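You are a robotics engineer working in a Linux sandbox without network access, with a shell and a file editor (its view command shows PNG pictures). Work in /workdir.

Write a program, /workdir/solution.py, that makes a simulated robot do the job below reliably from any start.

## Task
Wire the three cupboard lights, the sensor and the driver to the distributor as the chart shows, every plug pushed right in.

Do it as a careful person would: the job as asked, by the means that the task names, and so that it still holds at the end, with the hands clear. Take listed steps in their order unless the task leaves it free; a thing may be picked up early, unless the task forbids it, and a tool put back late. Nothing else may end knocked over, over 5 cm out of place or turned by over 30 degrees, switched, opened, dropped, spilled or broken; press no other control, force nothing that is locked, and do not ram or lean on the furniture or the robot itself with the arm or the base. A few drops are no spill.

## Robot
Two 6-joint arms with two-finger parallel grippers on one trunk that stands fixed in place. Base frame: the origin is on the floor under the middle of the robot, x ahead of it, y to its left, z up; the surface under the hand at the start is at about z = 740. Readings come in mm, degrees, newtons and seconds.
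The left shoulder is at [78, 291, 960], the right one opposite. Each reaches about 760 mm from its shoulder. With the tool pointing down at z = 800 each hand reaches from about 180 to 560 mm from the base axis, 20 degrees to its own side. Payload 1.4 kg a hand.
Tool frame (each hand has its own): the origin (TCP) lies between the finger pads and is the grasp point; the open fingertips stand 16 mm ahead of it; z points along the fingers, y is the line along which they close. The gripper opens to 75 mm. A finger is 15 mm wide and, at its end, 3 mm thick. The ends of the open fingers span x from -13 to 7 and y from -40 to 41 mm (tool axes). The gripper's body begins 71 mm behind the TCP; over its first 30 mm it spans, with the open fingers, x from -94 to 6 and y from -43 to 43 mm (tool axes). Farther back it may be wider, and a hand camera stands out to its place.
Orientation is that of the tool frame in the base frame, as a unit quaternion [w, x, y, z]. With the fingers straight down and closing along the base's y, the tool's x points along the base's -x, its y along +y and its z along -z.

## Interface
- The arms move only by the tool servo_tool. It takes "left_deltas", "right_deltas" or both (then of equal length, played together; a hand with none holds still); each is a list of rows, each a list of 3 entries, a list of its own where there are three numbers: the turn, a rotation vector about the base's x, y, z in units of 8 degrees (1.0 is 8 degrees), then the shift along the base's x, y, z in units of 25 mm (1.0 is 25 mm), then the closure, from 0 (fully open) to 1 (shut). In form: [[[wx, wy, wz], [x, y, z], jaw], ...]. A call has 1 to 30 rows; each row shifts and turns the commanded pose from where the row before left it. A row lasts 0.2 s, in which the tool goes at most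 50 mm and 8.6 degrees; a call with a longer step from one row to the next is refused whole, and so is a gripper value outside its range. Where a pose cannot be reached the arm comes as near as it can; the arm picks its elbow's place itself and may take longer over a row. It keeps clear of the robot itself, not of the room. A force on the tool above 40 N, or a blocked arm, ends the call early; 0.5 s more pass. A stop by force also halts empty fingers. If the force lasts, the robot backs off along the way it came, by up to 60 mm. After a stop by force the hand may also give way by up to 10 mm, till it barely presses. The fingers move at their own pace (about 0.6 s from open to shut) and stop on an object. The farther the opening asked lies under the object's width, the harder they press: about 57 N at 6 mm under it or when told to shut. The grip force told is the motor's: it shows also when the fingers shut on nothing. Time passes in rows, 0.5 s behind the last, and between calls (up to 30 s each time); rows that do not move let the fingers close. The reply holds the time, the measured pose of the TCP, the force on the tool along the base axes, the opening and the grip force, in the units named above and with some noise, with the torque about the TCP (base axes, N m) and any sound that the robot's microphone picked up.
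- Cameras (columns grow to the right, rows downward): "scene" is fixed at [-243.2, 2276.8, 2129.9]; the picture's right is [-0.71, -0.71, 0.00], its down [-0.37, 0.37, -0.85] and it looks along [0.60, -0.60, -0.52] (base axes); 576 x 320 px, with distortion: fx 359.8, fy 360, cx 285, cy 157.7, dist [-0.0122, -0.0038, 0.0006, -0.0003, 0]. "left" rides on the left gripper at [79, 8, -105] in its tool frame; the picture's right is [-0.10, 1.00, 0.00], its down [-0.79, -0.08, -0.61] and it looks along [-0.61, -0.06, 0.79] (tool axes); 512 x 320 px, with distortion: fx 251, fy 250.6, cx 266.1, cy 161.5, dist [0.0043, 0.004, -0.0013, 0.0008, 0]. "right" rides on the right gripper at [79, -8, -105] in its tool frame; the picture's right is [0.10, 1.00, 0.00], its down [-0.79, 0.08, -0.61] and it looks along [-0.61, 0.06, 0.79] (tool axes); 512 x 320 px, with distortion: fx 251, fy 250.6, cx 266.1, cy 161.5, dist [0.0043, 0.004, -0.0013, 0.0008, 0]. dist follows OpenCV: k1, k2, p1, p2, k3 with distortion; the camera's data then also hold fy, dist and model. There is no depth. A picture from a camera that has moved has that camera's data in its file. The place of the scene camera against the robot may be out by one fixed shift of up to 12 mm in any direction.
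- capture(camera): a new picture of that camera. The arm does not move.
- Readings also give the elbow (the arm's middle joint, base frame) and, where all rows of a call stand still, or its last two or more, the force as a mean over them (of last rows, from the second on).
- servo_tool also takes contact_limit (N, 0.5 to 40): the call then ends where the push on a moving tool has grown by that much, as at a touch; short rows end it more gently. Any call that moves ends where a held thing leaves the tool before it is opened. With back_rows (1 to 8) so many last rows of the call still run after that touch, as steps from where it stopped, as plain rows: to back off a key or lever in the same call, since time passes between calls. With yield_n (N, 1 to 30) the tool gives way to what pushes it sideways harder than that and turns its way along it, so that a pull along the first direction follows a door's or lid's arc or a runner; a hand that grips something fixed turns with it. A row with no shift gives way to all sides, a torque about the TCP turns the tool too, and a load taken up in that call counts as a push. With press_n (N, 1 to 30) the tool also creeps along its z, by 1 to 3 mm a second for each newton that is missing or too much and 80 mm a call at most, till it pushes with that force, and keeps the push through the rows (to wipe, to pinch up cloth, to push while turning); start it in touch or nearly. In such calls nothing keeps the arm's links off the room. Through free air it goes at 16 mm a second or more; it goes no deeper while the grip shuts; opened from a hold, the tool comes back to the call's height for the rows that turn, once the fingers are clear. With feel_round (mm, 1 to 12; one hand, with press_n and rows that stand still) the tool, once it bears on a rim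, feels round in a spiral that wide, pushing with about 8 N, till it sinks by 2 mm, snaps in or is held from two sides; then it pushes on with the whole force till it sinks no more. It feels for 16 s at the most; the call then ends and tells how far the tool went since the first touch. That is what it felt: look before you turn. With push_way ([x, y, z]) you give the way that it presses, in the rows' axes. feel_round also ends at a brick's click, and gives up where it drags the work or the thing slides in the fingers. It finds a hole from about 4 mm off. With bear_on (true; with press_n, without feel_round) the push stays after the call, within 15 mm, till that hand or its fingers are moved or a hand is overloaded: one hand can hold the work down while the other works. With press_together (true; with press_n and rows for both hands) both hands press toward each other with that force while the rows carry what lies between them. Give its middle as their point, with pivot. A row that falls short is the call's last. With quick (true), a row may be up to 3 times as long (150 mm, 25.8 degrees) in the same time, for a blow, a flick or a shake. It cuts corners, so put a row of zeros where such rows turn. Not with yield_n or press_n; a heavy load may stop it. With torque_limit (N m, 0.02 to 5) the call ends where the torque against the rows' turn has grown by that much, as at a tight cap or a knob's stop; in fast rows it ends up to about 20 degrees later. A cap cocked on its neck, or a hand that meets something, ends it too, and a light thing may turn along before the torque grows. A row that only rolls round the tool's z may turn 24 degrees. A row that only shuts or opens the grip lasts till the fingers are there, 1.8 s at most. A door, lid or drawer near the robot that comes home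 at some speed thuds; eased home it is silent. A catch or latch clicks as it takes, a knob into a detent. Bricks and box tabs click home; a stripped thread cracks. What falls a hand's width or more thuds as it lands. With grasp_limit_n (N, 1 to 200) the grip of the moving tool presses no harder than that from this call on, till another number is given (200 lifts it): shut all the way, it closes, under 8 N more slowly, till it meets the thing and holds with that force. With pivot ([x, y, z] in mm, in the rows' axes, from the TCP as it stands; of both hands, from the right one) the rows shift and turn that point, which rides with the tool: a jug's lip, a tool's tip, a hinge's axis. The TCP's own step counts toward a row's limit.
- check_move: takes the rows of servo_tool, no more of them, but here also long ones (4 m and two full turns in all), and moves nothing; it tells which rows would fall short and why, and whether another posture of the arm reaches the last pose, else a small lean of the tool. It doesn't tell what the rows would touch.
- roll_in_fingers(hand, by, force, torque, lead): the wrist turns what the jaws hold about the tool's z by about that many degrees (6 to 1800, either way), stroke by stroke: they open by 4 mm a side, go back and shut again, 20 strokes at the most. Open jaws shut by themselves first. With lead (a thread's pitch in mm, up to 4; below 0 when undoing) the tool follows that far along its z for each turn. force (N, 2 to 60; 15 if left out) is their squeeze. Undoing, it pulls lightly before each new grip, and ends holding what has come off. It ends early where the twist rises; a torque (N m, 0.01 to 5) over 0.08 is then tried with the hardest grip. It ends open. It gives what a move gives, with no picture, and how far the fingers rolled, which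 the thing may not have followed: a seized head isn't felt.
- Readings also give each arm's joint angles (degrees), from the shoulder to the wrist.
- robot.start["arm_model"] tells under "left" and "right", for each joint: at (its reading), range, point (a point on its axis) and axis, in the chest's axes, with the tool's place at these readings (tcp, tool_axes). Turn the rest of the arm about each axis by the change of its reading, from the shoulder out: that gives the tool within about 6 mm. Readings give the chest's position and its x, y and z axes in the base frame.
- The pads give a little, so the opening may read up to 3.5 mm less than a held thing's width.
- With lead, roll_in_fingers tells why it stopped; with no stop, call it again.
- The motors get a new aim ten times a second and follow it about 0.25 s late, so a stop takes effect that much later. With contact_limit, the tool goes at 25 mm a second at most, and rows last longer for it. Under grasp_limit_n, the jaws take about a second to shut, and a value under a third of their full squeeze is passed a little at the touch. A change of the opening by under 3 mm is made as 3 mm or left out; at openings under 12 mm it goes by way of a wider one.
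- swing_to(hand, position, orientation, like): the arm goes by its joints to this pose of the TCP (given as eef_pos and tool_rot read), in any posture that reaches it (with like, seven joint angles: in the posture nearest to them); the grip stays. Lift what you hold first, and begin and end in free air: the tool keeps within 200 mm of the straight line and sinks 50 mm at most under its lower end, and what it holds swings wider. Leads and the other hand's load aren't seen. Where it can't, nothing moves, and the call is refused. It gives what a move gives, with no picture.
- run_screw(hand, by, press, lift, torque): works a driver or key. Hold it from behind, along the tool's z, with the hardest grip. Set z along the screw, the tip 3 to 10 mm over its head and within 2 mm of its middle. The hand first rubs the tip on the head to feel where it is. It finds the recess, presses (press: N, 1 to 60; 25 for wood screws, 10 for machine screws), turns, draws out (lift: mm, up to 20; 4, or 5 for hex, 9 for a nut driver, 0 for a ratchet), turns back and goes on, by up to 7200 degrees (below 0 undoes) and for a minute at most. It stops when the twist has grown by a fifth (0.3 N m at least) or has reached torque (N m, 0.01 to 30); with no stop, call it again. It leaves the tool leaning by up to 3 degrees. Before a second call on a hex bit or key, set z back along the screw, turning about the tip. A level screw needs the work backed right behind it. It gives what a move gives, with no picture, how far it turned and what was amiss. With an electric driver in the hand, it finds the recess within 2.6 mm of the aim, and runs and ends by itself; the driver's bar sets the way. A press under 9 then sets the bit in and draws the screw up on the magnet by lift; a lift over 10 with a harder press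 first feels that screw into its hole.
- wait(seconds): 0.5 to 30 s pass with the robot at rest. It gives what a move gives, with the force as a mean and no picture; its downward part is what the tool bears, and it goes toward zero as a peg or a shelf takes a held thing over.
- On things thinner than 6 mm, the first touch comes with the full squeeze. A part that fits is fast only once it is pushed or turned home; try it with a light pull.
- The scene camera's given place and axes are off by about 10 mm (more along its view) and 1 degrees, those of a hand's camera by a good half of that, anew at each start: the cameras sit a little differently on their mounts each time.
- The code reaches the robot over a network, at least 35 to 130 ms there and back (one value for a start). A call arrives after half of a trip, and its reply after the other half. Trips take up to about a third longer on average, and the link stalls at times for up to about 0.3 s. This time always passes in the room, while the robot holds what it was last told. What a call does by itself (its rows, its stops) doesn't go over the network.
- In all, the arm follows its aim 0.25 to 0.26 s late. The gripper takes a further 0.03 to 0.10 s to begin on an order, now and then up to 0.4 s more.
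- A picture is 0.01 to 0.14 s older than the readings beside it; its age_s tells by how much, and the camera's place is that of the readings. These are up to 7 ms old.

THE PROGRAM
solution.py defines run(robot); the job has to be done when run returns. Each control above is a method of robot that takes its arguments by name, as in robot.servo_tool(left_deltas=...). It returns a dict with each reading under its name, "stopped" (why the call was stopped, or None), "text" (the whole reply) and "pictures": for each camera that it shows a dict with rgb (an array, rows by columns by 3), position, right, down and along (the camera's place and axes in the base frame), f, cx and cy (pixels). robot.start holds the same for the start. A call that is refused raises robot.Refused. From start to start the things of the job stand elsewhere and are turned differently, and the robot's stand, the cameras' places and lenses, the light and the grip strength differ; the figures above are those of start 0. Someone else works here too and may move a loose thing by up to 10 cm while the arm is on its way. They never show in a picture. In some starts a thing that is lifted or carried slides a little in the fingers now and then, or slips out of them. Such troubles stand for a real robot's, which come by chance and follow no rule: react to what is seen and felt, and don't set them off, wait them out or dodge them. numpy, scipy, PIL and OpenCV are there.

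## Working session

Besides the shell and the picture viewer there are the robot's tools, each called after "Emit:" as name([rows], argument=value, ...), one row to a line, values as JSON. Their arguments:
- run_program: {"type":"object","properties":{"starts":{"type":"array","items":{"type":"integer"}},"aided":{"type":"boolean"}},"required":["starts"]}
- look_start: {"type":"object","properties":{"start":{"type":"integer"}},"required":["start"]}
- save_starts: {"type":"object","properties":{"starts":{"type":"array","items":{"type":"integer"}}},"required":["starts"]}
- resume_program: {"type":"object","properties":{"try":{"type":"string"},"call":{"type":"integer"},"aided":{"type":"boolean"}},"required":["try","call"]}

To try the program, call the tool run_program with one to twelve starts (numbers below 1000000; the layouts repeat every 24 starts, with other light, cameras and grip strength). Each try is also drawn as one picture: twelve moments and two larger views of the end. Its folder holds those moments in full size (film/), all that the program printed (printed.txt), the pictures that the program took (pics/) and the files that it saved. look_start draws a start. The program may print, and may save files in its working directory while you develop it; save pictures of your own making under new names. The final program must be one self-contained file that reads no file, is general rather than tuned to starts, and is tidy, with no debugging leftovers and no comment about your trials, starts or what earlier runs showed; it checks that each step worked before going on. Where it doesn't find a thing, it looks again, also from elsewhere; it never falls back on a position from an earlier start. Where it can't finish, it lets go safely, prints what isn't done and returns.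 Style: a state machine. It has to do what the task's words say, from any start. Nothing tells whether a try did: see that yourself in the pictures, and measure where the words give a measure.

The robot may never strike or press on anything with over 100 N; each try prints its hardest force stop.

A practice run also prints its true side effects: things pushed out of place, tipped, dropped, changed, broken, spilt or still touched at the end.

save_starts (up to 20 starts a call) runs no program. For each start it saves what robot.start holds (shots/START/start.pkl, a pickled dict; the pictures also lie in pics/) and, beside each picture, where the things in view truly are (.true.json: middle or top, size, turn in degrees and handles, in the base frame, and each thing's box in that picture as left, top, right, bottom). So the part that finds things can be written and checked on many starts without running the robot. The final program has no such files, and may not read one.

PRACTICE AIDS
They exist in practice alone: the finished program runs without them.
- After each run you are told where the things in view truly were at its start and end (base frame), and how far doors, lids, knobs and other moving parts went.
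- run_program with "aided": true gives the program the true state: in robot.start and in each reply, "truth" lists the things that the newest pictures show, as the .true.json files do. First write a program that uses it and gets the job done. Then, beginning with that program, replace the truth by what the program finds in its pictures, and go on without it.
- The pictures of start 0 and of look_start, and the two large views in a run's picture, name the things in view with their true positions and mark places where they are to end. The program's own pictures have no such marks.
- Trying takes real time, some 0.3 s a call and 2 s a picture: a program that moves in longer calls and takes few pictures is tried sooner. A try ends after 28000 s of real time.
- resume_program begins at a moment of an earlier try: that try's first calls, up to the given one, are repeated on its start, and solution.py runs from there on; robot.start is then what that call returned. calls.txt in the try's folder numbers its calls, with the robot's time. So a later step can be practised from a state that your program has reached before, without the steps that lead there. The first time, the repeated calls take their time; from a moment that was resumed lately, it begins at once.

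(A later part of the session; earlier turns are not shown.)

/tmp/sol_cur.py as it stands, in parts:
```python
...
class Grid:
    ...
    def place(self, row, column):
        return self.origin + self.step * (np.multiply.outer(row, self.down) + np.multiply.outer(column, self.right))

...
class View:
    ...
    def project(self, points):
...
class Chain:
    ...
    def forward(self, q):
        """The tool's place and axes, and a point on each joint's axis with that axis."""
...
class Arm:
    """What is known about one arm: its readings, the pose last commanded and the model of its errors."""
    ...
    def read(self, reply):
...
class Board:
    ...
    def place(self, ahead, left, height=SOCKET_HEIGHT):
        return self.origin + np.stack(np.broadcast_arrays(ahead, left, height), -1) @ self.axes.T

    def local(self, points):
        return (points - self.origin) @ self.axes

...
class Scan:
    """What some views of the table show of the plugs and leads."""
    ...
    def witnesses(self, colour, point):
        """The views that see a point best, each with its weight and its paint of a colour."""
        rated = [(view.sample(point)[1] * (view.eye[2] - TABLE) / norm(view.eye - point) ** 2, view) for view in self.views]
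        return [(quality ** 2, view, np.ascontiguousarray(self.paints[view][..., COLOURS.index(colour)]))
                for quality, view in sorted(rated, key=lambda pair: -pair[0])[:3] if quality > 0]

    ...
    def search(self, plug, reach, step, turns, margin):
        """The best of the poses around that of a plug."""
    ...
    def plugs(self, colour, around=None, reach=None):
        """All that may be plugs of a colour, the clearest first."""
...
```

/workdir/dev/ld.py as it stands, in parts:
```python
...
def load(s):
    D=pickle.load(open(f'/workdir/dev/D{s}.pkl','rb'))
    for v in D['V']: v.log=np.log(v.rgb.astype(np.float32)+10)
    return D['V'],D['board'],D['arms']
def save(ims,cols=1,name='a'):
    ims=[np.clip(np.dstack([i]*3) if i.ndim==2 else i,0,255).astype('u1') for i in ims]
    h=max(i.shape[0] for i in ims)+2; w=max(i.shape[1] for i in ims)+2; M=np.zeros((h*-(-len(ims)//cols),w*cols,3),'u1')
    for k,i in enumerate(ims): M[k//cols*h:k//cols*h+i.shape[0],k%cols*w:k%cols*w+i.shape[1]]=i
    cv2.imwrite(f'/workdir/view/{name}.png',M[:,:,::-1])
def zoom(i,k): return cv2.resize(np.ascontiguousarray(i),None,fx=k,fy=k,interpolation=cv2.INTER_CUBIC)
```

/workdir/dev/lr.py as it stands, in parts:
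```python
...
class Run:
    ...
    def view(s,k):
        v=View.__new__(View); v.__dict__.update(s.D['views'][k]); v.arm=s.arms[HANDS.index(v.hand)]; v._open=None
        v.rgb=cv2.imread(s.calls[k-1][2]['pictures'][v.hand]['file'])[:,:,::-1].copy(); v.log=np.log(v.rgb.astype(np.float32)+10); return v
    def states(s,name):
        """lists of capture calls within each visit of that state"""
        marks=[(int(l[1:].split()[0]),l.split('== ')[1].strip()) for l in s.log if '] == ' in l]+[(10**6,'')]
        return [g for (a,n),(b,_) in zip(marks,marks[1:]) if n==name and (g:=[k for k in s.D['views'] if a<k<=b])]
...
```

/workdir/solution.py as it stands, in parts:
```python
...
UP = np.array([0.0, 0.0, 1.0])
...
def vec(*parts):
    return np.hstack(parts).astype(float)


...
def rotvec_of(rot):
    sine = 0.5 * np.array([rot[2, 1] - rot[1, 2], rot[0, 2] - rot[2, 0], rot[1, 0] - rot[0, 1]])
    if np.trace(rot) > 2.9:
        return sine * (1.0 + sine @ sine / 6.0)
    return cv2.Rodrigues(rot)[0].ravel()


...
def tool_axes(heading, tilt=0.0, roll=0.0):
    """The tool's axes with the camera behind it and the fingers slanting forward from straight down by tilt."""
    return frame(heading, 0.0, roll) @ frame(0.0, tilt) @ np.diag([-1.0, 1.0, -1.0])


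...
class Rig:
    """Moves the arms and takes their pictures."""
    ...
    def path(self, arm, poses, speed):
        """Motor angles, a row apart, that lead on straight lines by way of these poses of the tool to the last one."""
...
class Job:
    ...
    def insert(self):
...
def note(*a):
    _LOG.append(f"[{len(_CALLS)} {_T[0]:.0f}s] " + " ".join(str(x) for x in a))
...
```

```bash
cd /workdir && cat dev/ld.py; cat > dev/t13.py <<'E'
exec(open('/workdir/dev/lr.py').read())
np.set_printoptions(precision=0, suppress=True, linewidth=200)
for run, cs in (("017_start49", (341, 439, 487)), ("017_start53", (470, 564, 612)), ("017_start61", (561,))):
    start, calls = pickle.load(open(f"runs/{run}/calls.pkl", "rb"))
    for i in cs:
        n, k, c = calls[i - 1]; h = "left" if "left_deltas" in k else "right"
        arm = Arm(start, h); arm.read(c); tcp, tool, pts, ax = arm.chain.forward(arm.q)
        print(run, i, h, "tcp", tcp, "z", tool[:, 2] * 100, "x", tool[:,0]*100, "elbow", pts[2], "w4", pts[3], "w5", pts[4], "w6", pts[5], "cam", tcp + tool @ arm.eye, "body", tcp + tool @ [-94, 0, -85])
E
python3 dev/t13.py; ls dev; cat dev/build.py; sed -n 1,40p dev/explib.py
```

```text
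import sys; sys.path.insert(0,'/workdir/dev')
from rp import *
import time,json
m=module(); globals().update({k:v for k,v in m.__dict__.items() if not k.startswith('_')})
def load(s):
    D=pickle.load(open(f'/workdir/dev/D{s}.pkl','rb'))
    for v in D['V']: v.log=np.log(v.rgb.astype(np.float32)+10)
    return D['V'],D['board'],D['arms']
def save(ims,cols=1,name='a'):
    ims=[np.clip(np.dstack([i]*3) if i.ndim==2 else i,0,255).astype('u1') for i in ims]
    h=max(i.shape[0] for i in ims)+2; w=max(i.shape[1] for i in ims)+2; M=np.zeros((h*-(-len(ims)//cols),w*cols,3),'u1')
    for k,i in enumerate(ims): M[k//cols*h:k//cols*h+i.shape[0],k%cols*w:k%cols*w+i.shape[1]]=i
    cv2.imwrite(f'/workdir/view/{name}.png',M[:,:,::-1])
def zoom(i,k): return cv2.resize(np.ascontiguousarray(i),None,fx=k,fy=k,interpolation=cv2.INTER_CUBIC)
017_start49 341 left tcp [ 297. -236.  822.] z [ 47. -29. -84.] x [-74.  38. -55.] elbow [ 150.   61. 1079.] w4 [ 239. -173. 1051.] w5 [ 264. -238. 1004.] w6 [ 268. -215.  956.] cam [ 193. -169.  866.] body [ 327. -247.  945.]
017_start49 439 right tcp [ 254. -165.  816.] z [ 34. -36. -87.] x [-62.  62. -49.] elbow [  92. -267. 1223.] w4 [ 226. -133. 1056.] w5 [ 253. -105.  981.] w6 [ 237. -146.  951.] cam [164. -86. 869.] body [ 283. -193.  936.]
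017_start49 487 right tcp [ 258. -170.  815.] z [ 33. -36. -87.] x [-60.  63. -49.] elbow [  94. -267. 1223.] w4 [ 230. -136. 1055.] w5 [ 257. -110.  980.] w6 [ 241. -150.  950.] cam [170. -88. 867.] body [ 286. -198.  935.]
017_start53 470 right tcp [ 262. -169.  804.] z [ 28. -41. -87.] x [-47.  73. -49.] elbow [ 109. -254. 1220.] w4 [ 241. -129. 1044.] w5 [ 265. -107.  967.] w6 [ 246. -148.  940.] cam [190. -72. 857.] body [ 282. -204.  925.]
017_start53 564 left tcp [296. 172. 812.] z [ 46.  21. -86.] x [-84. -22. -50.] elbow [  97.  271. 1223.] w4 [ 240.  159. 1048.] w5 [286. 123. 988.] w6 [272. 154. 947.] cam [178. 140. 862.] body [335. 174. 932.]
017_start53 612 left tcp [302. 173. 808.] z [ 46.  19. -87.] x [-85. -18. -49.] elbow [ 102.  269. 1222.] w4 [ 246.  162. 1045.] w5 [293. 127. 985.] w6 [279. 156. 944.] cam [184. 147. 860.] body [343. 173. 928.]
017_start61 561 right tcp [ 273. -137.  803.] z [ 31. -38. -87.] x [-54.  69. -49.] elbow [ 122. -235. 1214.] w4 [ 249. -100. 1044.] w5 [273. -75. 967.] w6 [ 256. -117.  939.] cam [193. -48. 857.] body [ 297. -169.  923.]
D0.pkl
D11.pkl
D13.pkl
D14.pkl
D16.pkl
D2.pkl
D20.pkl
D4.pkl
D5.pkl
D6.pkl
D8.pkl
D9.pkl
an1.py
an2.py
an3.py
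build.py
cache.py
cal1.py
exp2.py
exp3.py
exp4.py
exp5.py
exp6.py
exp6a.py
exp7.py
explib.py
fing.py
geo.py
geo2.py
hooks.py
ih.py
kin.py
lag.py
lag2.py
lag3.py
ld.py
lg.sh
lr.py
norun.py
ortho.py
ortho2.py
pic.py
pose0.pkl
pose1.pkl
pose27.pkl
pu.py
reach.py
redo.py
rp.py
sfm.py
sfm2.py
sfm3.py
sfm4.py
sfm5.py
t1.py
t10.py
t11.py
t12.py
t13.py
t2.py
t3.py
t4.py
t5.py
t6.py
t7.py
t8.py
t9.py
tips.py
truth.py
up.py
import glob,sys,re
# build.py final | build.py dev [experiment.py|-] [run n]
def source(extra=None,final=False,resume=None):
    parts=[open(f).read().rstrip('\n')+'\n' for f in sorted(glob.glob('/workdir/src/*.py'))]
    s='\n\n'.join(parts)
    if final: return ''.join(l for l in s.splitlines(True) if not l.rstrip().endswith('#DBG'))
    if extra and extra!='-':
        for e in extra.split(','): s+='\n\n'+open(e).read()
    return s+f'\n\n_RESUME = {resume!r}\n'+open('/workdir/dev/hooks.py').read()
if __name__=='__main__':
    a=sys.argv+[None]*3
    s=source(a[2],a[1]=='final',('/workdir/runs/'+a[3],int(a[4])) if a[3] else None); compile(s,'solution.py','exec'); open('/workdir/solution.py','w').write(s); print(len(s.splitlines()),'lines')
import time, pickle
LOG=[]
class X:
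    def __init__(s,robot):
        s.robot=robot; s.r=robot.start; s.K={h:Kin(robot.start,h) for h in('left','right')}
        s.cmd={h:[np.array(s.r[h+'_eef_pos']),Rq(s.r[h+'_tool_rot'])] for h in('left','right')}
        s.jaw={'left':0,'right':0}
        LOG.append(('start',dict(robot.start)))
    def pose(s,h): return np.array(s.r[h+'_eef_pos']),Rq(s.r[h+'_tool_rot'])
    def servo(s,h,rows,**kw):
        s.r=s.robot.servo_tool(**{h+'_deltas':rows},**kw); LOG.append(('move',h,s.r,[c.copy() for c in s.cmd[h]]))
        if s.r['stopped'] or 'reach' in s.r['text']: print('  !!',s.r['stopped'],[l for l in s.r['text'].split('\n') if 'reach' in l])
        return s.r
    def move(s,h,p,R,jaw=None,step=30,still=0,rebase=False,**kw):
        if jaw is not None: s.jaw[h]=jaw
        p=np.array(p,float); p0,R0=s.pose(h) if rebase else s.cmd[h]
        w=np.degrees(lg(R@R0.T)); d=p-p0
        n=int(max(1,np.ceil(np.linalg.norm(w)/8),np.ceil(np.linalg.norm(d)/step)))
        s.cmd[h]=[p,R]
        return s.servo(h,[[list(w/n/8),list(d/n/25),s.jaw[h]]]*n+[[[0,0,0],[0,0,0],s.jaw[h]]]*still,**kw)
    def rel(s,h,d,n=1,still=0,**kw):
        s.cmd[h][0]=s.cmd[h][0]+np.array(d,float)
        return s.servo(h,[[[0,0,0],list(np.array(d)/n/25),s.jaw[h]]]*n+[[[0,0,0],[0,0,0],s.jaw[h]]]*still,**kw)
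    def err(s,h):
        p,R=s.pose(h); return np.round(p-s.cmd[h][0],1),np.round(np.degrees(lg(R@s.cmd[h][1].T)),1),s.r[h+'_ft_force']
    def wait(s,t):
        s.r=s.robot.wait(seconds=t); LOG.append(('wait',s.r)); return s.r
    def cap(s,h,tag=''):
        r=s.robot.capture(camera=h); LOG.append(('cap',h,r['pictures'][h],s.r,r.get('truth'),tag)); return r['pictures'][h]
    def save(s): pickle.dump(LOG,open('log.pkl','wb'))
```

View /workdir/runs/017_start49/film.png

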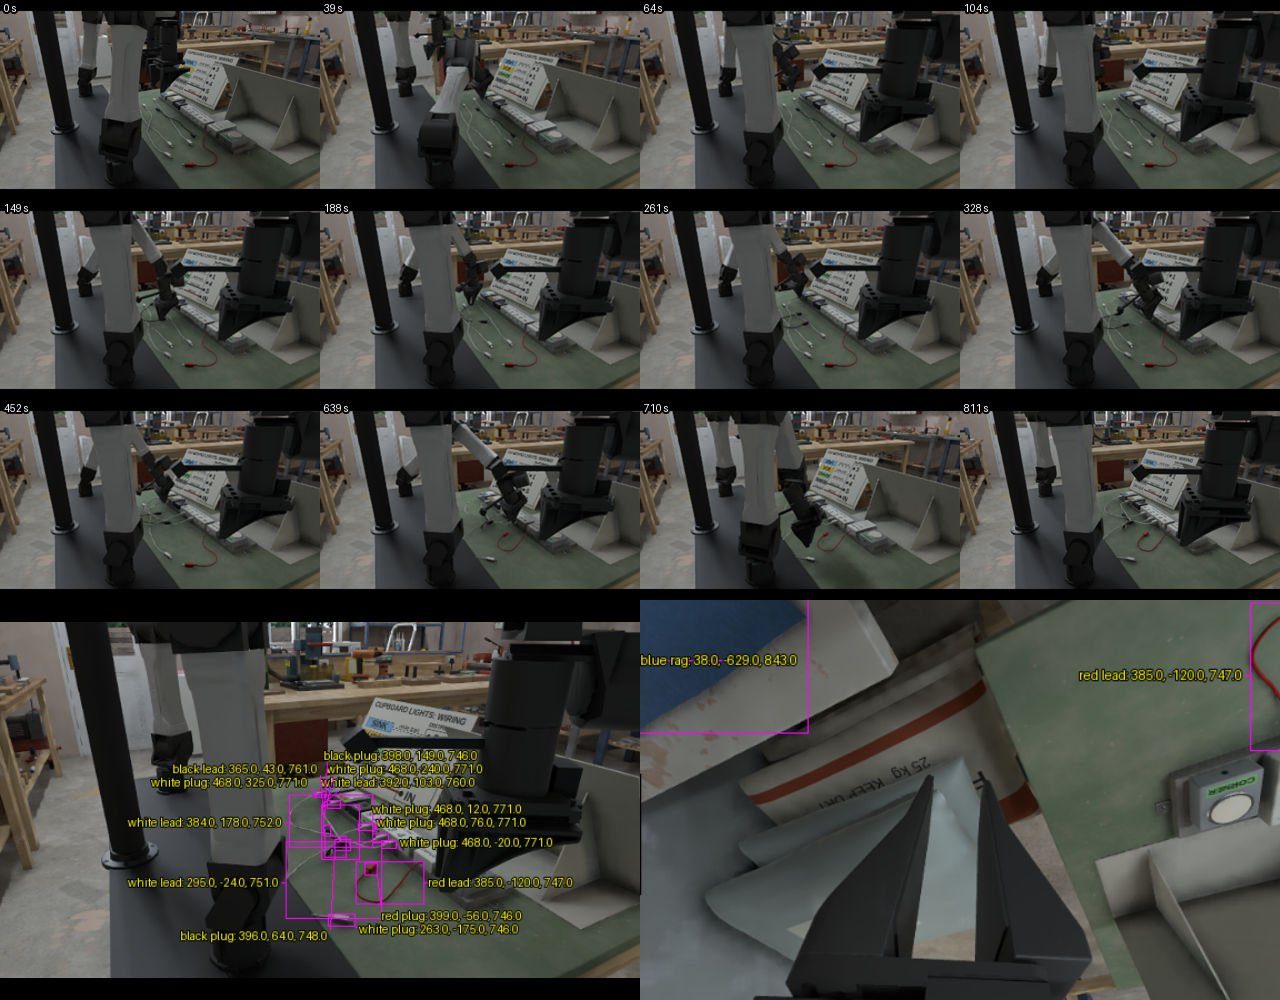

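```bash
cd /workdir
cat > dev/exp8.py <<'E'
def run(robot):
    rig = Rig(robot); out = []
    for arm in rig.arms:
        at, rot = arm.chain.forward(arm.q)[:2]
        for y in (-100, 50, 170, 300, 420):
            for heading, tilt in ((0, 30), (40, 30), (-40, 30), (0, 10), (0, 42), (70, 30), (-70, 30)):
                for z in (755, 785, 815):
                    tool = tool_axes(heading * arm.side, tilt)
                    p = vec(400, y * arm.side, z)
                    w = np.degrees(rotvec_of(tool @ rot.T)) / 8
                    rows = [[w.tolist(), ((p - at + 100 * UP) / 25).tolist(), 0.7], [[0, 0, 0], [0, 0, -4], 0.7]] + [[[0, 0, 0], [-7 / 25, 0, 0], 0.7]] * 28
                    r = robot.check_move(**{arm.hand + "_deltas": rows})
                    out.append((arm.hand, y * arm.side, heading * arm.side, tilt, z, r["text"]))
        break
    import pickle; pickle.dump(out, open("cm.pkl", "wb")); print(out[0][-1][:600]); print(out[40][-1][:600])
E
python3 - <<'E'
import sys; sys.path.insert(0,'/workdir/dev')
import build,glob
s='\n\n'.join(open(f).read() for f in sorted(glob.glob('/workdir/src/*.py')))+'\ndef note(*a): pass\n'+open('/workdir/dev/exp8.py').read()
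open('/workdir/solution.py','w').write(s)
E
```

```text
(no output)
```

Emit:
run_program(starts=[49])

```text
start 49: the program ran to its end; ended at 6 s after 105 calls; force stops 0; side effects: none; picture: runs/018_start49/film.png
truly, at the start (base frame, mm): white lead middle [304.0, 142.0, 742.0]; white plug middle [313.0, 377.0, 746.0], turned -88.0 degrees; white plug middle [304.0, -93.0, 746.0], turned 80.0 degrees; white lead middle [297.0, 76.0, 743.0]; white plug middle [355.0, 299.0, 746.0], turned -122.0 degrees; white plug middle [266.0, -149.0, 746.0], turned 58.0 degrees; white lead middle [411.0, 117.0, 742.0]; white plug middle [441.0, 352.0, 746.0], turned -110.0 degrees; white plug middle [379.0, -117.0, 746.0], turned 61.0 degrees; black lead middle [419.0, 73.0, 744.0]; black plug middle [402.0, 224.0, 746.0], turned -88.0 degrees; black plug middle [424.0, -79.0, 746.0], turned 136.0 degrees; red lead middle [410.0, -192.0, 747.0]; red plug middle [305.0, -226.0, 746.0], turned 56.0 degrees
truly, at the end (base frame, mm): white lead middle [304.0, 142.0, 742.0]; white plug middle [313.0, 377.0, 746.0], turned -88.0 degrees; white plug middle [304.0, -93.0, 746.0], turned 80.0 degrees; white lead middle [297.0, 76.0, 743.0]; white plug middle [355.0, 299.0, 746.0], turned -122.0 degrees; white plug middle [266.0, -149.0, 746.0], turned 58.0 degrees; white lead middle [411.0, 117.0, 742.0]; white plug middle [441.0, 352.0, 746.0], turned -110.0 degrees; white plug middle [379.0, -117.0, 746.0], turned 61.0 degrees; black lead middle [419.0, 73.0, 744.0]; black plug middle [402.0, 224.0, 746.0], turned -88.0 degrees; black plug middle [424.0, -79.0, 746.0], turned 136.0 degrees; red lead middle [410.0, -192.0, 747.0]; red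 plug middle [305.0, -226.0, 746.0], turned 56.0 degrees
left hand would fall short: row 1, 2, 3, 4, 5, 6, 7, 8, 9, 10, 11, 12, 13, 14, 15, 16, 17, 18, 19, 20, 21, 22, 23, 24, 25, 26, 27, 28, 29, 30 (row 1: the arm would meet the other arm; short by 199.0 mm and 20.0 degrees; no clear posture reaches the last pose from here)
left hand would fall short: row 26, 27, 28, 29, 30 (row 26: the arm would meet the robot's body; short by 4.0 mm and 0.0 degrees; no clear posture reaches the last pose from here)
```

```bash
cd /workdir && cat > dev/t14.py <<'E'
exec(open('/workdir/dev/lr.py').read())
np.set_printoptions(precision=0, suppress=True, linewidth=200)
out = pickle.load(open("runs/018_start49/cm.pkl", "rb"))
for h, y, heading, tilt, z, text in out:
    mm = re.search(r"\(row (\d+): ([^;]*); short by ([\d.]+)", text)
    if not mm: print(y, heading, tilt, z, "ok"); continue
    row, why, short = int(mm[1]), mm[2], float(mm[3])
    if "body" not in why or row < 3: print(y, heading, tilt, z, row, why[-22:]); continue
    x = 400 - 7 * (row - 2) + short; tool = tool_axes(heading, tilt); tcp = vec(x, y, z)
    print(y, heading, tilt, z, "BODY x", round(x), "cam", tcp + tool @ [79, 8, -105], "back", tcp + tool @ [0, 0, -140])
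E
python3 dev/t14.py | grep -v "other arm"
```

```text
50.0 0.0 30 755 BODY x 314 cam [193.  58. 806.] back [244.  50. 876.]
50.0 -40.0 30 755 BODY x 278 cam [191. 134. 806.] back [224.  95. 876.]
50.0 -40.0 30 785 BODY x 278 cam [191. 134. 836.] back [224.  95. 906.]
50.0 0.0 10 755 BODY x 286 cam [190.  58. 845.] back [262.  50. 893.]
50.0 -70.0 30 755 BODY x 236 cam [202. 166. 806.] back [212. 116. 876.]
50.0 -70.0 30 785 BODY x 236 cam [202. 166. 836.] back [212. 116. 906.]
50.0 -70.0 30 815 BODY x 233 cam [199. 166. 866.] back [209. 116. 936.]
170.0 0.0 30 755 BODY x 314 cam [193. 178. 806.] back [244. 170. 876.]
170.0 0.0 30 785 BODY x 314 cam [193. 178. 836.] back [244. 170. 906.]
170.0 0.0 30 815 BODY x 217 cam [ 96. 178. 866.] back [147. 170. 936.]
170.0 40.0 30 755 BODY x 291 cam [193.  98. 806.] back [237. 125. 876.]
170.0 40.0 30 785 BODY x 291 cam [193.  98. 836.] back [237. 125. 906.]
170.0 40.0 30 815 BODY x 226 cam [128.  98. 866.] back [172. 125. 936.]
170.0 -40.0 30 755 BODY x 278 cam [191. 254. 806.] back [224. 215. 876.]
170.0 -40.0 30 785 BODY x 278 cam [191. 254. 836.] back [224. 215. 906.]
170.0 -40.0 30 815 BODY x 229 cam [142. 254. 866.] back [175. 215. 936.]
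170.0 0.0 10 755 BODY x 286 cam [190. 178. 845.] back [262. 170. 893.]
170.0 0.0 10 785 ok
170.0 0.0 10 815 ok
170.0 0.0 42 755 BODY x 319 cam [190. 178. 780.] back [225. 170. 859.]
170.0 0.0 42 785 BODY x 323 cam [194. 178. 810.] back [229. 170. 889.]
170.0 0.0 42 815 BODY x 323 cam [194. 178. 840.] back [229. 170. 919.]
170.0 70.0 30 755 25 (1 is at the shoulder)
170.0 70.0 30 785 25 (1 is at the shoulder)
170.0 70.0 30 815 25 (1 is at the shoulder)
170.0 -70.0 30 755 BODY x 236 cam [202. 286. 806.] back [212. 236. 876.]
170.0 -70.0 30 785 BODY x 236 cam [202. 286. 836.] back [212. 236. 906.]
170.0 -70.0 30 815 BODY x 233 cam [199. 286. 866.] back [209. 236. 936.]
300.0 0.0 30 755 BODY x 314 cam [193. 308. 806.] back [244. 300. 876.]
300.0 0.0 30 785 BODY x 314 cam [193. 308. 836.] back [244. 300. 906.]
300.0 0.0 30 815 BODY x 251 cam [130. 308. 866.] back [181. 300. 936.]
300.0 40.0 30 755 BODY x 291 cam [193. 228. 806.] back [237. 255. 876.]
300.0 40.0 30 785 BODY x 291 cam [193. 228. 836.] back [237. 255. 906.]
300.0 40.0 30 815 BODY x 226 cam [128. 228. 866.] back [172. 255. 936.]
300.0 -40.0 30 755 BODY x 278 cam [191. 384. 806.] back [224. 345. 876.]
300.0 -40.0 30 785 BODY x 278 cam [191. 384. 836.] back [224. 345. 906.]
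300.0 -40.0 30 815 BODY x 229 cam [142. 384. 866.] back [175. 345. 936.]
300.0 0.0 10 755 BODY x 285 cam [189. 308. 845.] back [261. 300. 893.]
300.0 0.0 10 785 BODY x 226 cam [130. 308. 875.] back [202. 300. 923.]
300.0 0.0 10 815 BODY x 234 cam [138. 308. 905.] back [210. 300. 953.]
300.0 0.0 42 755 BODY x 319 cam [190. 308. 780.] back [225. 300. 859.]
300.0 0.0 42 785 BODY x 323 cam [194. 308. 810.] back [229. 300. 889.]
300.0 0.0 42 815 BODY x 323 cam [194. 308. 840.] back [229. 300. 919.]
300.0 70.0 30 755 BODY x 236 cam [187. 189. 806.] back [212. 234. 876.]
300.0 70.0 30 785 BODY x 236 cam [187. 189. 836.] back [212. 234. 906.]
300.0 70.0 30 815 BODY x 232 cam [183. 189. 866.] back [208. 234. 936.]
300.0 -70.0 30 755 BODY x 236 cam [202. 416. 806.] back [212. 366. 876.]
300.0 -70.0 30 785 BODY x 236 cam [202. 416. 836.] back [212. 366. 906.]
300.0 -70.0 30 815 BODY x 233 cam [199. 416. 866.] back [209. 366. 936.]
420.0 0.0 30 755 BODY x 314 cam [193. 428. 806.] back [244. 420. 876.]
420.0 0.0 30 785 BODY x 314 cam [193. 428. 836.] back [244. 420. 906.]
420.0 0.0 30 815 ok
420.0 40.0 30 755 BODY x 290 cam [192. 348. 806.] back [236. 375. 876.]
420.0 40.0 30 785 BODY x 290 cam [192. 348. 836.] back [236. 375. 906.]
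420.0 40.0 30 815 BODY x 229 cam [131. 348. 866.] back [175. 375. 936.]
420.0 -40.0 30 755 BODY x 232 cam [145. 504. 806.] back [178. 465. 876.]
420.0 -40.0 30 785 BODY x 232 cam [145. 504. 836.] back [178. 465. 906.]
420.0 -40.0 30 815 BODY x 229 cam [142. 504. 866.] back [175. 465. 936.]
420.0 0.0 10 755 BODY x 285 cam [189. 428. 845.] back [261. 420. 893.]
420.0 0.0 10 785 ok
420.0 0.0 10 815 ok
420.0 0.0 42 755 BODY x 319 cam [190. 428. 780.] back [225. 420. 859.]
420.0 0.0 42 785 BODY x 322 cam [193. 428. 810.] back [228. 420. 889.]
420.0 0.0 42 815 BODY x 322 cam [193. 428. 840.] back [228. 420. 919.]
420.0 70.0 30 755 BODY x 236 cam [187. 309. 806.] back [212. 354. 876.]
420.0 70.0 30 785 BODY x 236 cam [187. 309. 836.] back [212. 354. 906.]
420.0 70.0 30 815 BODY x 232 cam [183. 309. 866.] back [208. 354. 936.]
420.0 -70.0 30 755 26 (1 is at the shoulder)
420.0 -70.0 30 785 26 (1 is at the shoulder)
420.0 -70.0 30 815 26 (1 is at the shoulder)
```

```bash
cd /workdir && cat dev/t8.py dev/pic.py; grep 'scan white' runs/017_start56/log.txt | cut -c1-250 | sed -n '1,3p;9,11p'; grep 'scan white' runs/017_start58/log.txt | cut -c1-250 | head -5; cat src/e_board.py
```

```text
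exec(open('/workdir/dev/lr.py').read())
out=[]
for a in sys.argv[1:]:
    n,ks=a.split(':'); R=Run(n)
    for k in map(int,ks.split(',')):
        v=R.view(k); c=v.on_plane(np.column_stack(v.project((v.eye+205*v.tool@GAZE)[None])),UP*746.5)[0]; S=Scan([v],R.board)
        u,w=v.project(c); u=int(np.clip(u,45,467)); w=int(np.clip(w,50,270))
        for im in (255*(v.rgb/255)**.8, 40+200*S.paints[v][...,[0,0,0]]):
            im=zoom(im[w-50:w+50,u-35:u+35][::-1,::-1],3.6).clip(0,255).astype('u1'); cv2.putText(im,f'{n[-2:]} {k}',(2,12),0,.45,(255,255,0)); out.append(im)
save(out,6,'b')
"""pic.py run scale cols call[@x0,y0,x1,y1]... : pictures taken at these calls (log numbering), turned upright"""
import sys,pickle,glob,os,cv2,numpy as np
run='/workdir/runs/'+sys.argv[1]; k=float(sys.argv[2]); cols=int(sys.argv[3])
start,calls=pickle.load(open(f'{run}/calls.pkl','rb'))
files=sorted([f for f in glob.glob(f'{run}/pics/*.png') if not os.path.basename(f).startswith('000_')],key=lambda f:int(os.path.basename(f).split('_')[0]))
own=[(i,p) for i,c in enumerate(calls,1) if not isinstance(c[2],str) for p in c[2]['pictures'].values()]
new=[p for i,p in own if 'file' not in p]
for p,f in zip(new,files[len(files)-len(new):]): p['file']=f
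F={i:p['file'] for i,p in own}; ims=[]
for a in sys.argv[4:]:
    n,_,box=a.partition('@')
    ns=[i for i in F if int(n.split('-')[0])<=i<=int(n.split('-')[1])] if '-' in n else [max(i for i in F if i<=int(n))]
    for n in ns:
        im=cv2.imread(F[n])[::-1,::-1]
        if box: x0,y0,x1,y1=map(int,box.split(',')); im=im[y0:y1,x0:x1]
        im=cv2.resize(np.ascontiguousarray(im),None,fx=k,fy=k,interpolation=cv2.INTER_CUBIC)
        if os.environ.get('G'): im=np.uint8(255*(im/255.)**float(os.environ['G']))
        cv2.putText(im,str(n),(3,14),0,.5,(0,255,255),1); ims.append(im)
h=max(i.shape[0] for i in ims)+2; w=max(i.shape[1] for i in ims)+2; M=np.zeros((h*-(-len(ims)//cols),w*cols,3),'u1')
for j,i in enumerate(ims): M[j//cols*h:j//cols*h+i.shape[0],j%cols*w:j%cols*w+i.shape[1]]=i
cv2.imwrite('/workdir/view/a.png',M)
[85 116s] scan white 6 [([-217.0, 370.0], 96, 2.2, 1.5), ([-167.0, -101.0], -84, 2.1, 1.5), ([-99.0, -216.0], -100, 2.0, 1.5), ([-94.0, -120.0], -80, 1.9, 0.6), ([-171.0, 347.0], 101, 1.8, 1.0)]
[118 168s] scan white 6 [([-217.0, 370.0], 96, 2.2, 1.5), ([-167.0, -102.0], -82, 2.0, 1.5), ([-99.0, -216.0], -98, 1.9, 1.4), ([-171.0, 347.0], 100, 1.8, 1.0), ([-93.0, -120.0], -80, 1.7, 0.6)]
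[149 214s] scan white 6 [([-218.0, 370.0], 96, 2.2, 1.5), ([-166.0, -102.0], -83, 2.0, 1.5), ([-99.0, -217.0], -98, 2.0, 1.5), ([-171.0, 347.0], 100, 1.8, 0.9), ([-93.0, -120.0], -81, 1.8, 0.6)]
[377 552s] scan white 2 [([-99.0, -217.0], -98, 2.1, 1.6)]
[394 572s] scan white 2 [([-99.0, -217.0], -100, 1.9, 1.7)]
[411 593s] scan white 2 [([-99.0, -217.0], -98, 2.1, 1.6)]
[84 120s] scan white 6 [([-200.0, -124.0], -92, 2.0, 1.6), ([-131.0, 312.0], 86, 1.9, 1.0), ([-158.0, -162.0], -92, 1.9, 1.5), ([-179.0, 351.0], 88, 1.9, 1.3), ([-36.0, 429.0], 92, 1.8, 1.1)]
[117 172s] scan white 6 [([-131.0, 312.0], 88, 1.9, 1.2), ([-200.0, -124.0], -92, 1.9, 1.6), ([-179.0, 351.0], 90, 1.8, 1.5), ([-158.0, -162.0], -92, 1.8, 1.5), ([-36.0, 429.0], 94, 1.8, 1.1)]
[148 218s] scan white 6 [([-200.0, -124.0], -92, 1.9, 1.6), ([-180.0, 351.0], 90, 1.9, 1.5), ([-158.0, -162.0], -93, 1.9, 1.5), ([-131.0, 312.0], 88, 1.8, 1.1), ([-36.0, 428.0], 96, 1.8, 1.1)]
[189 283s] scan white 5 [([-180.0, 350.0], 88, 1.9, 1.2), ([-131.0, 312.0], 88, 1.9, 1.2), ([-200.0, -124.0], -92, 1.9, 1.6), ([-157.0, -162.0], -93, 1.8, 1.6)]
[206 305s] scan white 5 [([-200.0, -124.0], -92, 1.9, 1.4), ([-157.0, -162.0], -92, 1.9, 1.5), ([-180.0, 350.0], 88, 1.8, 1.3), ([-131.0, 311.0], 86, 1.7, 1.2)]
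# ----------------------------------------------------------------------------------------------------------------
# The board. Its frame: ahead of the boxes' faces, to the left of the distributor's middle, and height
# ----------------------------------------------------------------------------------------------------------------

SOCKET_HEIGHT, PLATE_TOP = TABLE + 31.0, TABLE + 18.0
PLATE = (-4.0, -276.0, 344.0)  # front, right end, left end
LAMPS = (297.0, 213.0, -223.0)
SENSOR, DRIVER = 139.0, -144.0
TERMINALS = {"S": 80.0, "1": 48.0, "2": 16.0, "3": -16.0, "4": -48.0, "IN": -80.0}
# Each box as (middle, width, depth, brightness).
BOXES = [(left, 70, 80, 0.55) for left in LAMPS] + [(SENSOR, 50, 50, -0.4), (0, 200, 56, 1.0), (DRIVER, 60, 110, 1.0)]
BACK_WALL = 112.0  # the chart and other tall things stand behind this


def mosaic(views, points, image_of=lambda view: view.log, sharpness=4.0, least=0.0):
    """What the views show at these points, the near and steep ones counting most, and how well each point is seen."""
    total, weights, best = 0.0, 1e-12, 0.0
    for view in views:
        values, seen = view.sample(points, image_of(view))
        offset = view.eye - points
        quality = seen * np.maximum(200.0 * offset[..., 2] / (offset ** 2).sum(-1), 0.0)
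        weight = (quality > least) * quality ** sharpness
        total, weights, best = total + values * weight[..., None], weights + weight, np.maximum(best, quality)
    return (total / weights[..., None]).astype(np.float32), best


def colourfulness(log_rgb):
    return norm(log_rgb - log_rgb.mean(-1, keepdims=True), -1)


class Board:
    """Where the plate with the lamps, the sensor, the distributor and the driver lies."""

    def __init__(self, origin, heading):
        self.origin, self.heading = vec(origin[:2], 0.0), heading

    @property
    def axes(self):
        return frame(self.heading)

    def place(self, ahead, left, height=SOCKET_HEIGHT):
        return self.origin + np.stack(np.broadcast_arrays(ahead, left, height), -1) @ self.axes.T

    def local(self, points):
        return (points - self.origin) @ self.axes

    def plan(self, ahead, left, height, shape, step=1.0):
        """A level raster, seen from the robot, that starts at this far left corner."""
        return Grid(self.place(ahead, left, height), -self.axes[:, 0], -self.axes[:, 1], shape, step)

    @staticmethod
    def pattern(step):
        """The tops of the boxes as (brightness, colourfulness), from 84 mm ahead and 340 mm left."""
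        ahead, left = np.meshgrid(84 - np.arange(0, 88, step), 340 - np.arange(0, 604, step), indexing="ij")
        picture = np.zeros(ahead.shape + (2,), np.float32)
        picture[..., 0] = 0.3
        for middle, width, depth, brightness in BOXES:
            picture[(abs(left - middle) < width / 2) & (ahead > 0) & (ahead < depth), 0] = brightness
        for middle in LAMPS:
            picture[np.hypot(left - middle, ahead - 52) < 25, 0] = 1.1
            picture[(abs(left - middle) < 28) & (abs(ahead - 12.5) < 8.5), 1] = 0.8
        return picture

    @classmethod
    def find(cls, views):
        """The board where the pattern of its boxes fits best, and how well it fits (1 at the most)."""
        best = (-1.0, cls((450.0, 0.0), 0.0))
        for step, turns, depth, width in ((6.0, np.arange(-60, 61, 3.0), 400, 800), (2.0, np.arange(-3, 3.1, 0.5), 100, 360)):
            pattern, around = blur(cls.pattern(step), 0.7), best[1]
            for heading in around.heading + turns:
                grid = cls(around.origin, heading).plan(depth + 20, width + 30, BOX_TOP,
                                                        (int(2 * depth / step) - 2, int(2 * width / step)), step)
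                colour, quality = mosaic(views, grid.points())
                picture = np.dstack([colour.mean(2), 2.0 * np.minimum(colourfulness(colour), 0.4)])
                picture[quality == 0] = np.median(picture[quality > 0], 0) if quality.any() else 0.0
                fits = np.nan_to_num(cv2.matchTemplate(blur(picture, 0.7), pattern, cv2.TM_CCOEFF_NORMED))
                row, column = np.unravel_index(fits.argmax(), fits.shape)
                if fits.max() > best[0] or best[1] is around:
                    best = (fits.max(), cls(grid.place(row + 84 / step, column + 340 / step), heading))
        return best[1], best[0]

    def sight(self, view, left, reach):
        """Where the view shows the open socket that is expected here, as (left, height) on the faces, or None."""
        step, half = 0.5, int((reach + 7) / 0.5)
        offsets = step * np.arange(-half, half + 1)
        colour, seen = view.sample(self.place(0.0, left + offsets, SOCKET_HEIGHT + offsets[:, None]))
        grey = colour.mean(2)
        distance = np.hypot(offsets, offsets[:, None])
        usable = shrink(seen, 7) & (distance <= reach)
        if not usable.any():
            return None
        weight = seen.astype(np.float32)
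        depth = np.where(usable, masked_blur(grey, weight, 7.0) - masked_blur(grey, weight, 2.5), -1.0)
        row, column = np.unravel_index(depth.argmax(), depth.shape)
        around = np.hypot(offsets - offsets[column], offsets[:, None] - offsets[row])
        rim = grey[seen & (around > 4.5) & (around < 6.5)]
        contrast = np.median(rim) - grey[row, column]
        if contrast < 0.2 or np.percentile(rim, 90) - np.percentile(rim, 10) > 0.6 * contrast:
            return None
        mass = np.maximum(np.median(rim) - 0.4 * contrast - grey, 0.0) * (around < 5.0)
        if (mass[~shrink(seen, 1)] > 0).any():
            return None
        return np.array([left + (mass * offsets).sum() / mass.sum(),
                         SOCKET_HEIGHT + (mass * offsets[:, None]).sum() / mass.sum()])

    def sightings(self, view, sockets, reach):
        """(socket, where it is seen) for those of these sockets that the view shows near and square enough."""
        eye = self.local(view.eye)
        near = [left for left in sockets if 0.55 * norm(eye - [0, left, SOCKET_HEIGHT]) < -eye[0] < 290]
        return [(left, seen) for left in near if (seen := self.sight(view, left, reach)) is not None]

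    def refine(self, views, sockets):
        """Moves the board to where its sockets are seen. Returns how many sightings agree."""
        agree = 0
        for reach in (8.0, 5.0, 3.0):
            rows, errors = [], []
            for view in views:
                eye = self.local(view.eye)
                for left, seen in self.sightings(view, sockets, reach):
                    slope = (eye[1:] - seen) / -eye[0]
                    rows += [[slope[0], 1.0, -slope[0] * left, 0.0], [slope[1], 0.0, -slope[1] * left, 1.0]]
                    errors += list(seen - [left, SOCKET_HEIGHT])
            if len(errors) < 12:
                return 0
            rows, errors, weight = np.array(rows), np.array(errors), np.ones(len(errors))
            for _ in range(6):
                shift = np.linalg.solve(rows.T * weight @ rows + np.diag([0.01, 0.01, 500.0, 4.0]),
                                        rows.T * weight @ errors)
                weight = 1.0 / (1.0 + (errors - rows @ shift) ** 2)
            self.origin, self.heading = self.place(shift[0], shift[1], 0.0), self.heading + math.degrees(shift[2])
            agree = int((weight > 0.4).sum() // 2)
            note("board", self.origin, round(self.heading, 2), shift, len(errors) // 2, agree, (1.48 * np.median(abs(errors - rows @ shift))).round(2))  #DBG
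        return agree

    def clearance(self, points):
        """How far each point is from the table, the board and the things behind it."""
        ahead, left, height = np.moveaxis(self.local(points), -1, 0)
        beside = np.maximum(np.maximum(left - PLATE[2], PLATE[1] - left), 0.0)

        def outside(front, top):
            gaps = np.stack([front - ahead, height - top, np.where(beside > 0, beside, -np.inf)])
            return np.where(gaps.max(0) > 0, norm(np.maximum(gaps, 0.0), 0), gaps.max(0))

        return np.minimum.reduce([height - TABLE, BACK_WALL - ahead, outside(PLATE[0], PLATE_TOP),
                                  outside(0.0, BOX_TOP), outside(25.0, BOX_TOP + 6.0)])
```

```bash
cd /workdir && cat > dev/t15.py <<'E'
"""t15.py RUN:scanindex:ahead,left ... : crops of the views of that scan around the place, with white paint"""
exec(open('/workdir/dev/lr.py').read())
out=[]
for a in sys.argv[1:]:
    n,i,p,*col=a.split(':'); R=Run(n); vs=[R.view(k) for k in R.states('SCAN')[int(i)]]; S=Scan(vs,R.board); col=col[0] if col else WHITE
    c=R.board.place(*map(float,p.split(',')),746.5)
    print(a,[(R.board.local(q.centre)[:2].round().tolist(),round(q.heading),round(float(q.fit),2),round(float(q.surety),2)) for q in S.plugs(col,c,45.)])
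    for wgt,v,pa in S.witnesses(col,c)[:2]:
        u,w=v.project(c); u=int(np.clip(u,55,457)); w=int(np.clip(w,35,285))
        for im in (255*(v.rgb/255)**.8, 40+200*np.dstack([pa]*3)):
            im=zoom(im[w-35:w+35,u-55:u+55][::-1,::-1],2.9).clip(0,255).astype('u1'); cv2.putText(im,f'{n[-2:]} {v.call}',(2,12),0,.45,(255,255,0)); out.append(im)
save(out,4,'b')
E
python3 dev/t15.py 017_start56:0:-10,244 017_start58:0:-9,-46 017_start55:0:-14,294 017_start55:3:-10,346 017_start61:0:-15,247
```

```text
017_start56:0:-10,244 [([-13.0, 246.0], 84, 0.66, 0.93)]
017_start58:0:-9,-46 [([-12.0, -46.0], -84, 0.64, 1.12)]
017_start55:0:-14,294 [([-18.0, 295.0], 84, 0.59, 0.71)]
017_start55:3:-10,346 [([-18.0, 297.0], 88, 0.83, 0.93)]
017_start61:0:-15,247 [([-17.0, 248.0], 88, 1.03, 1.07)]
```

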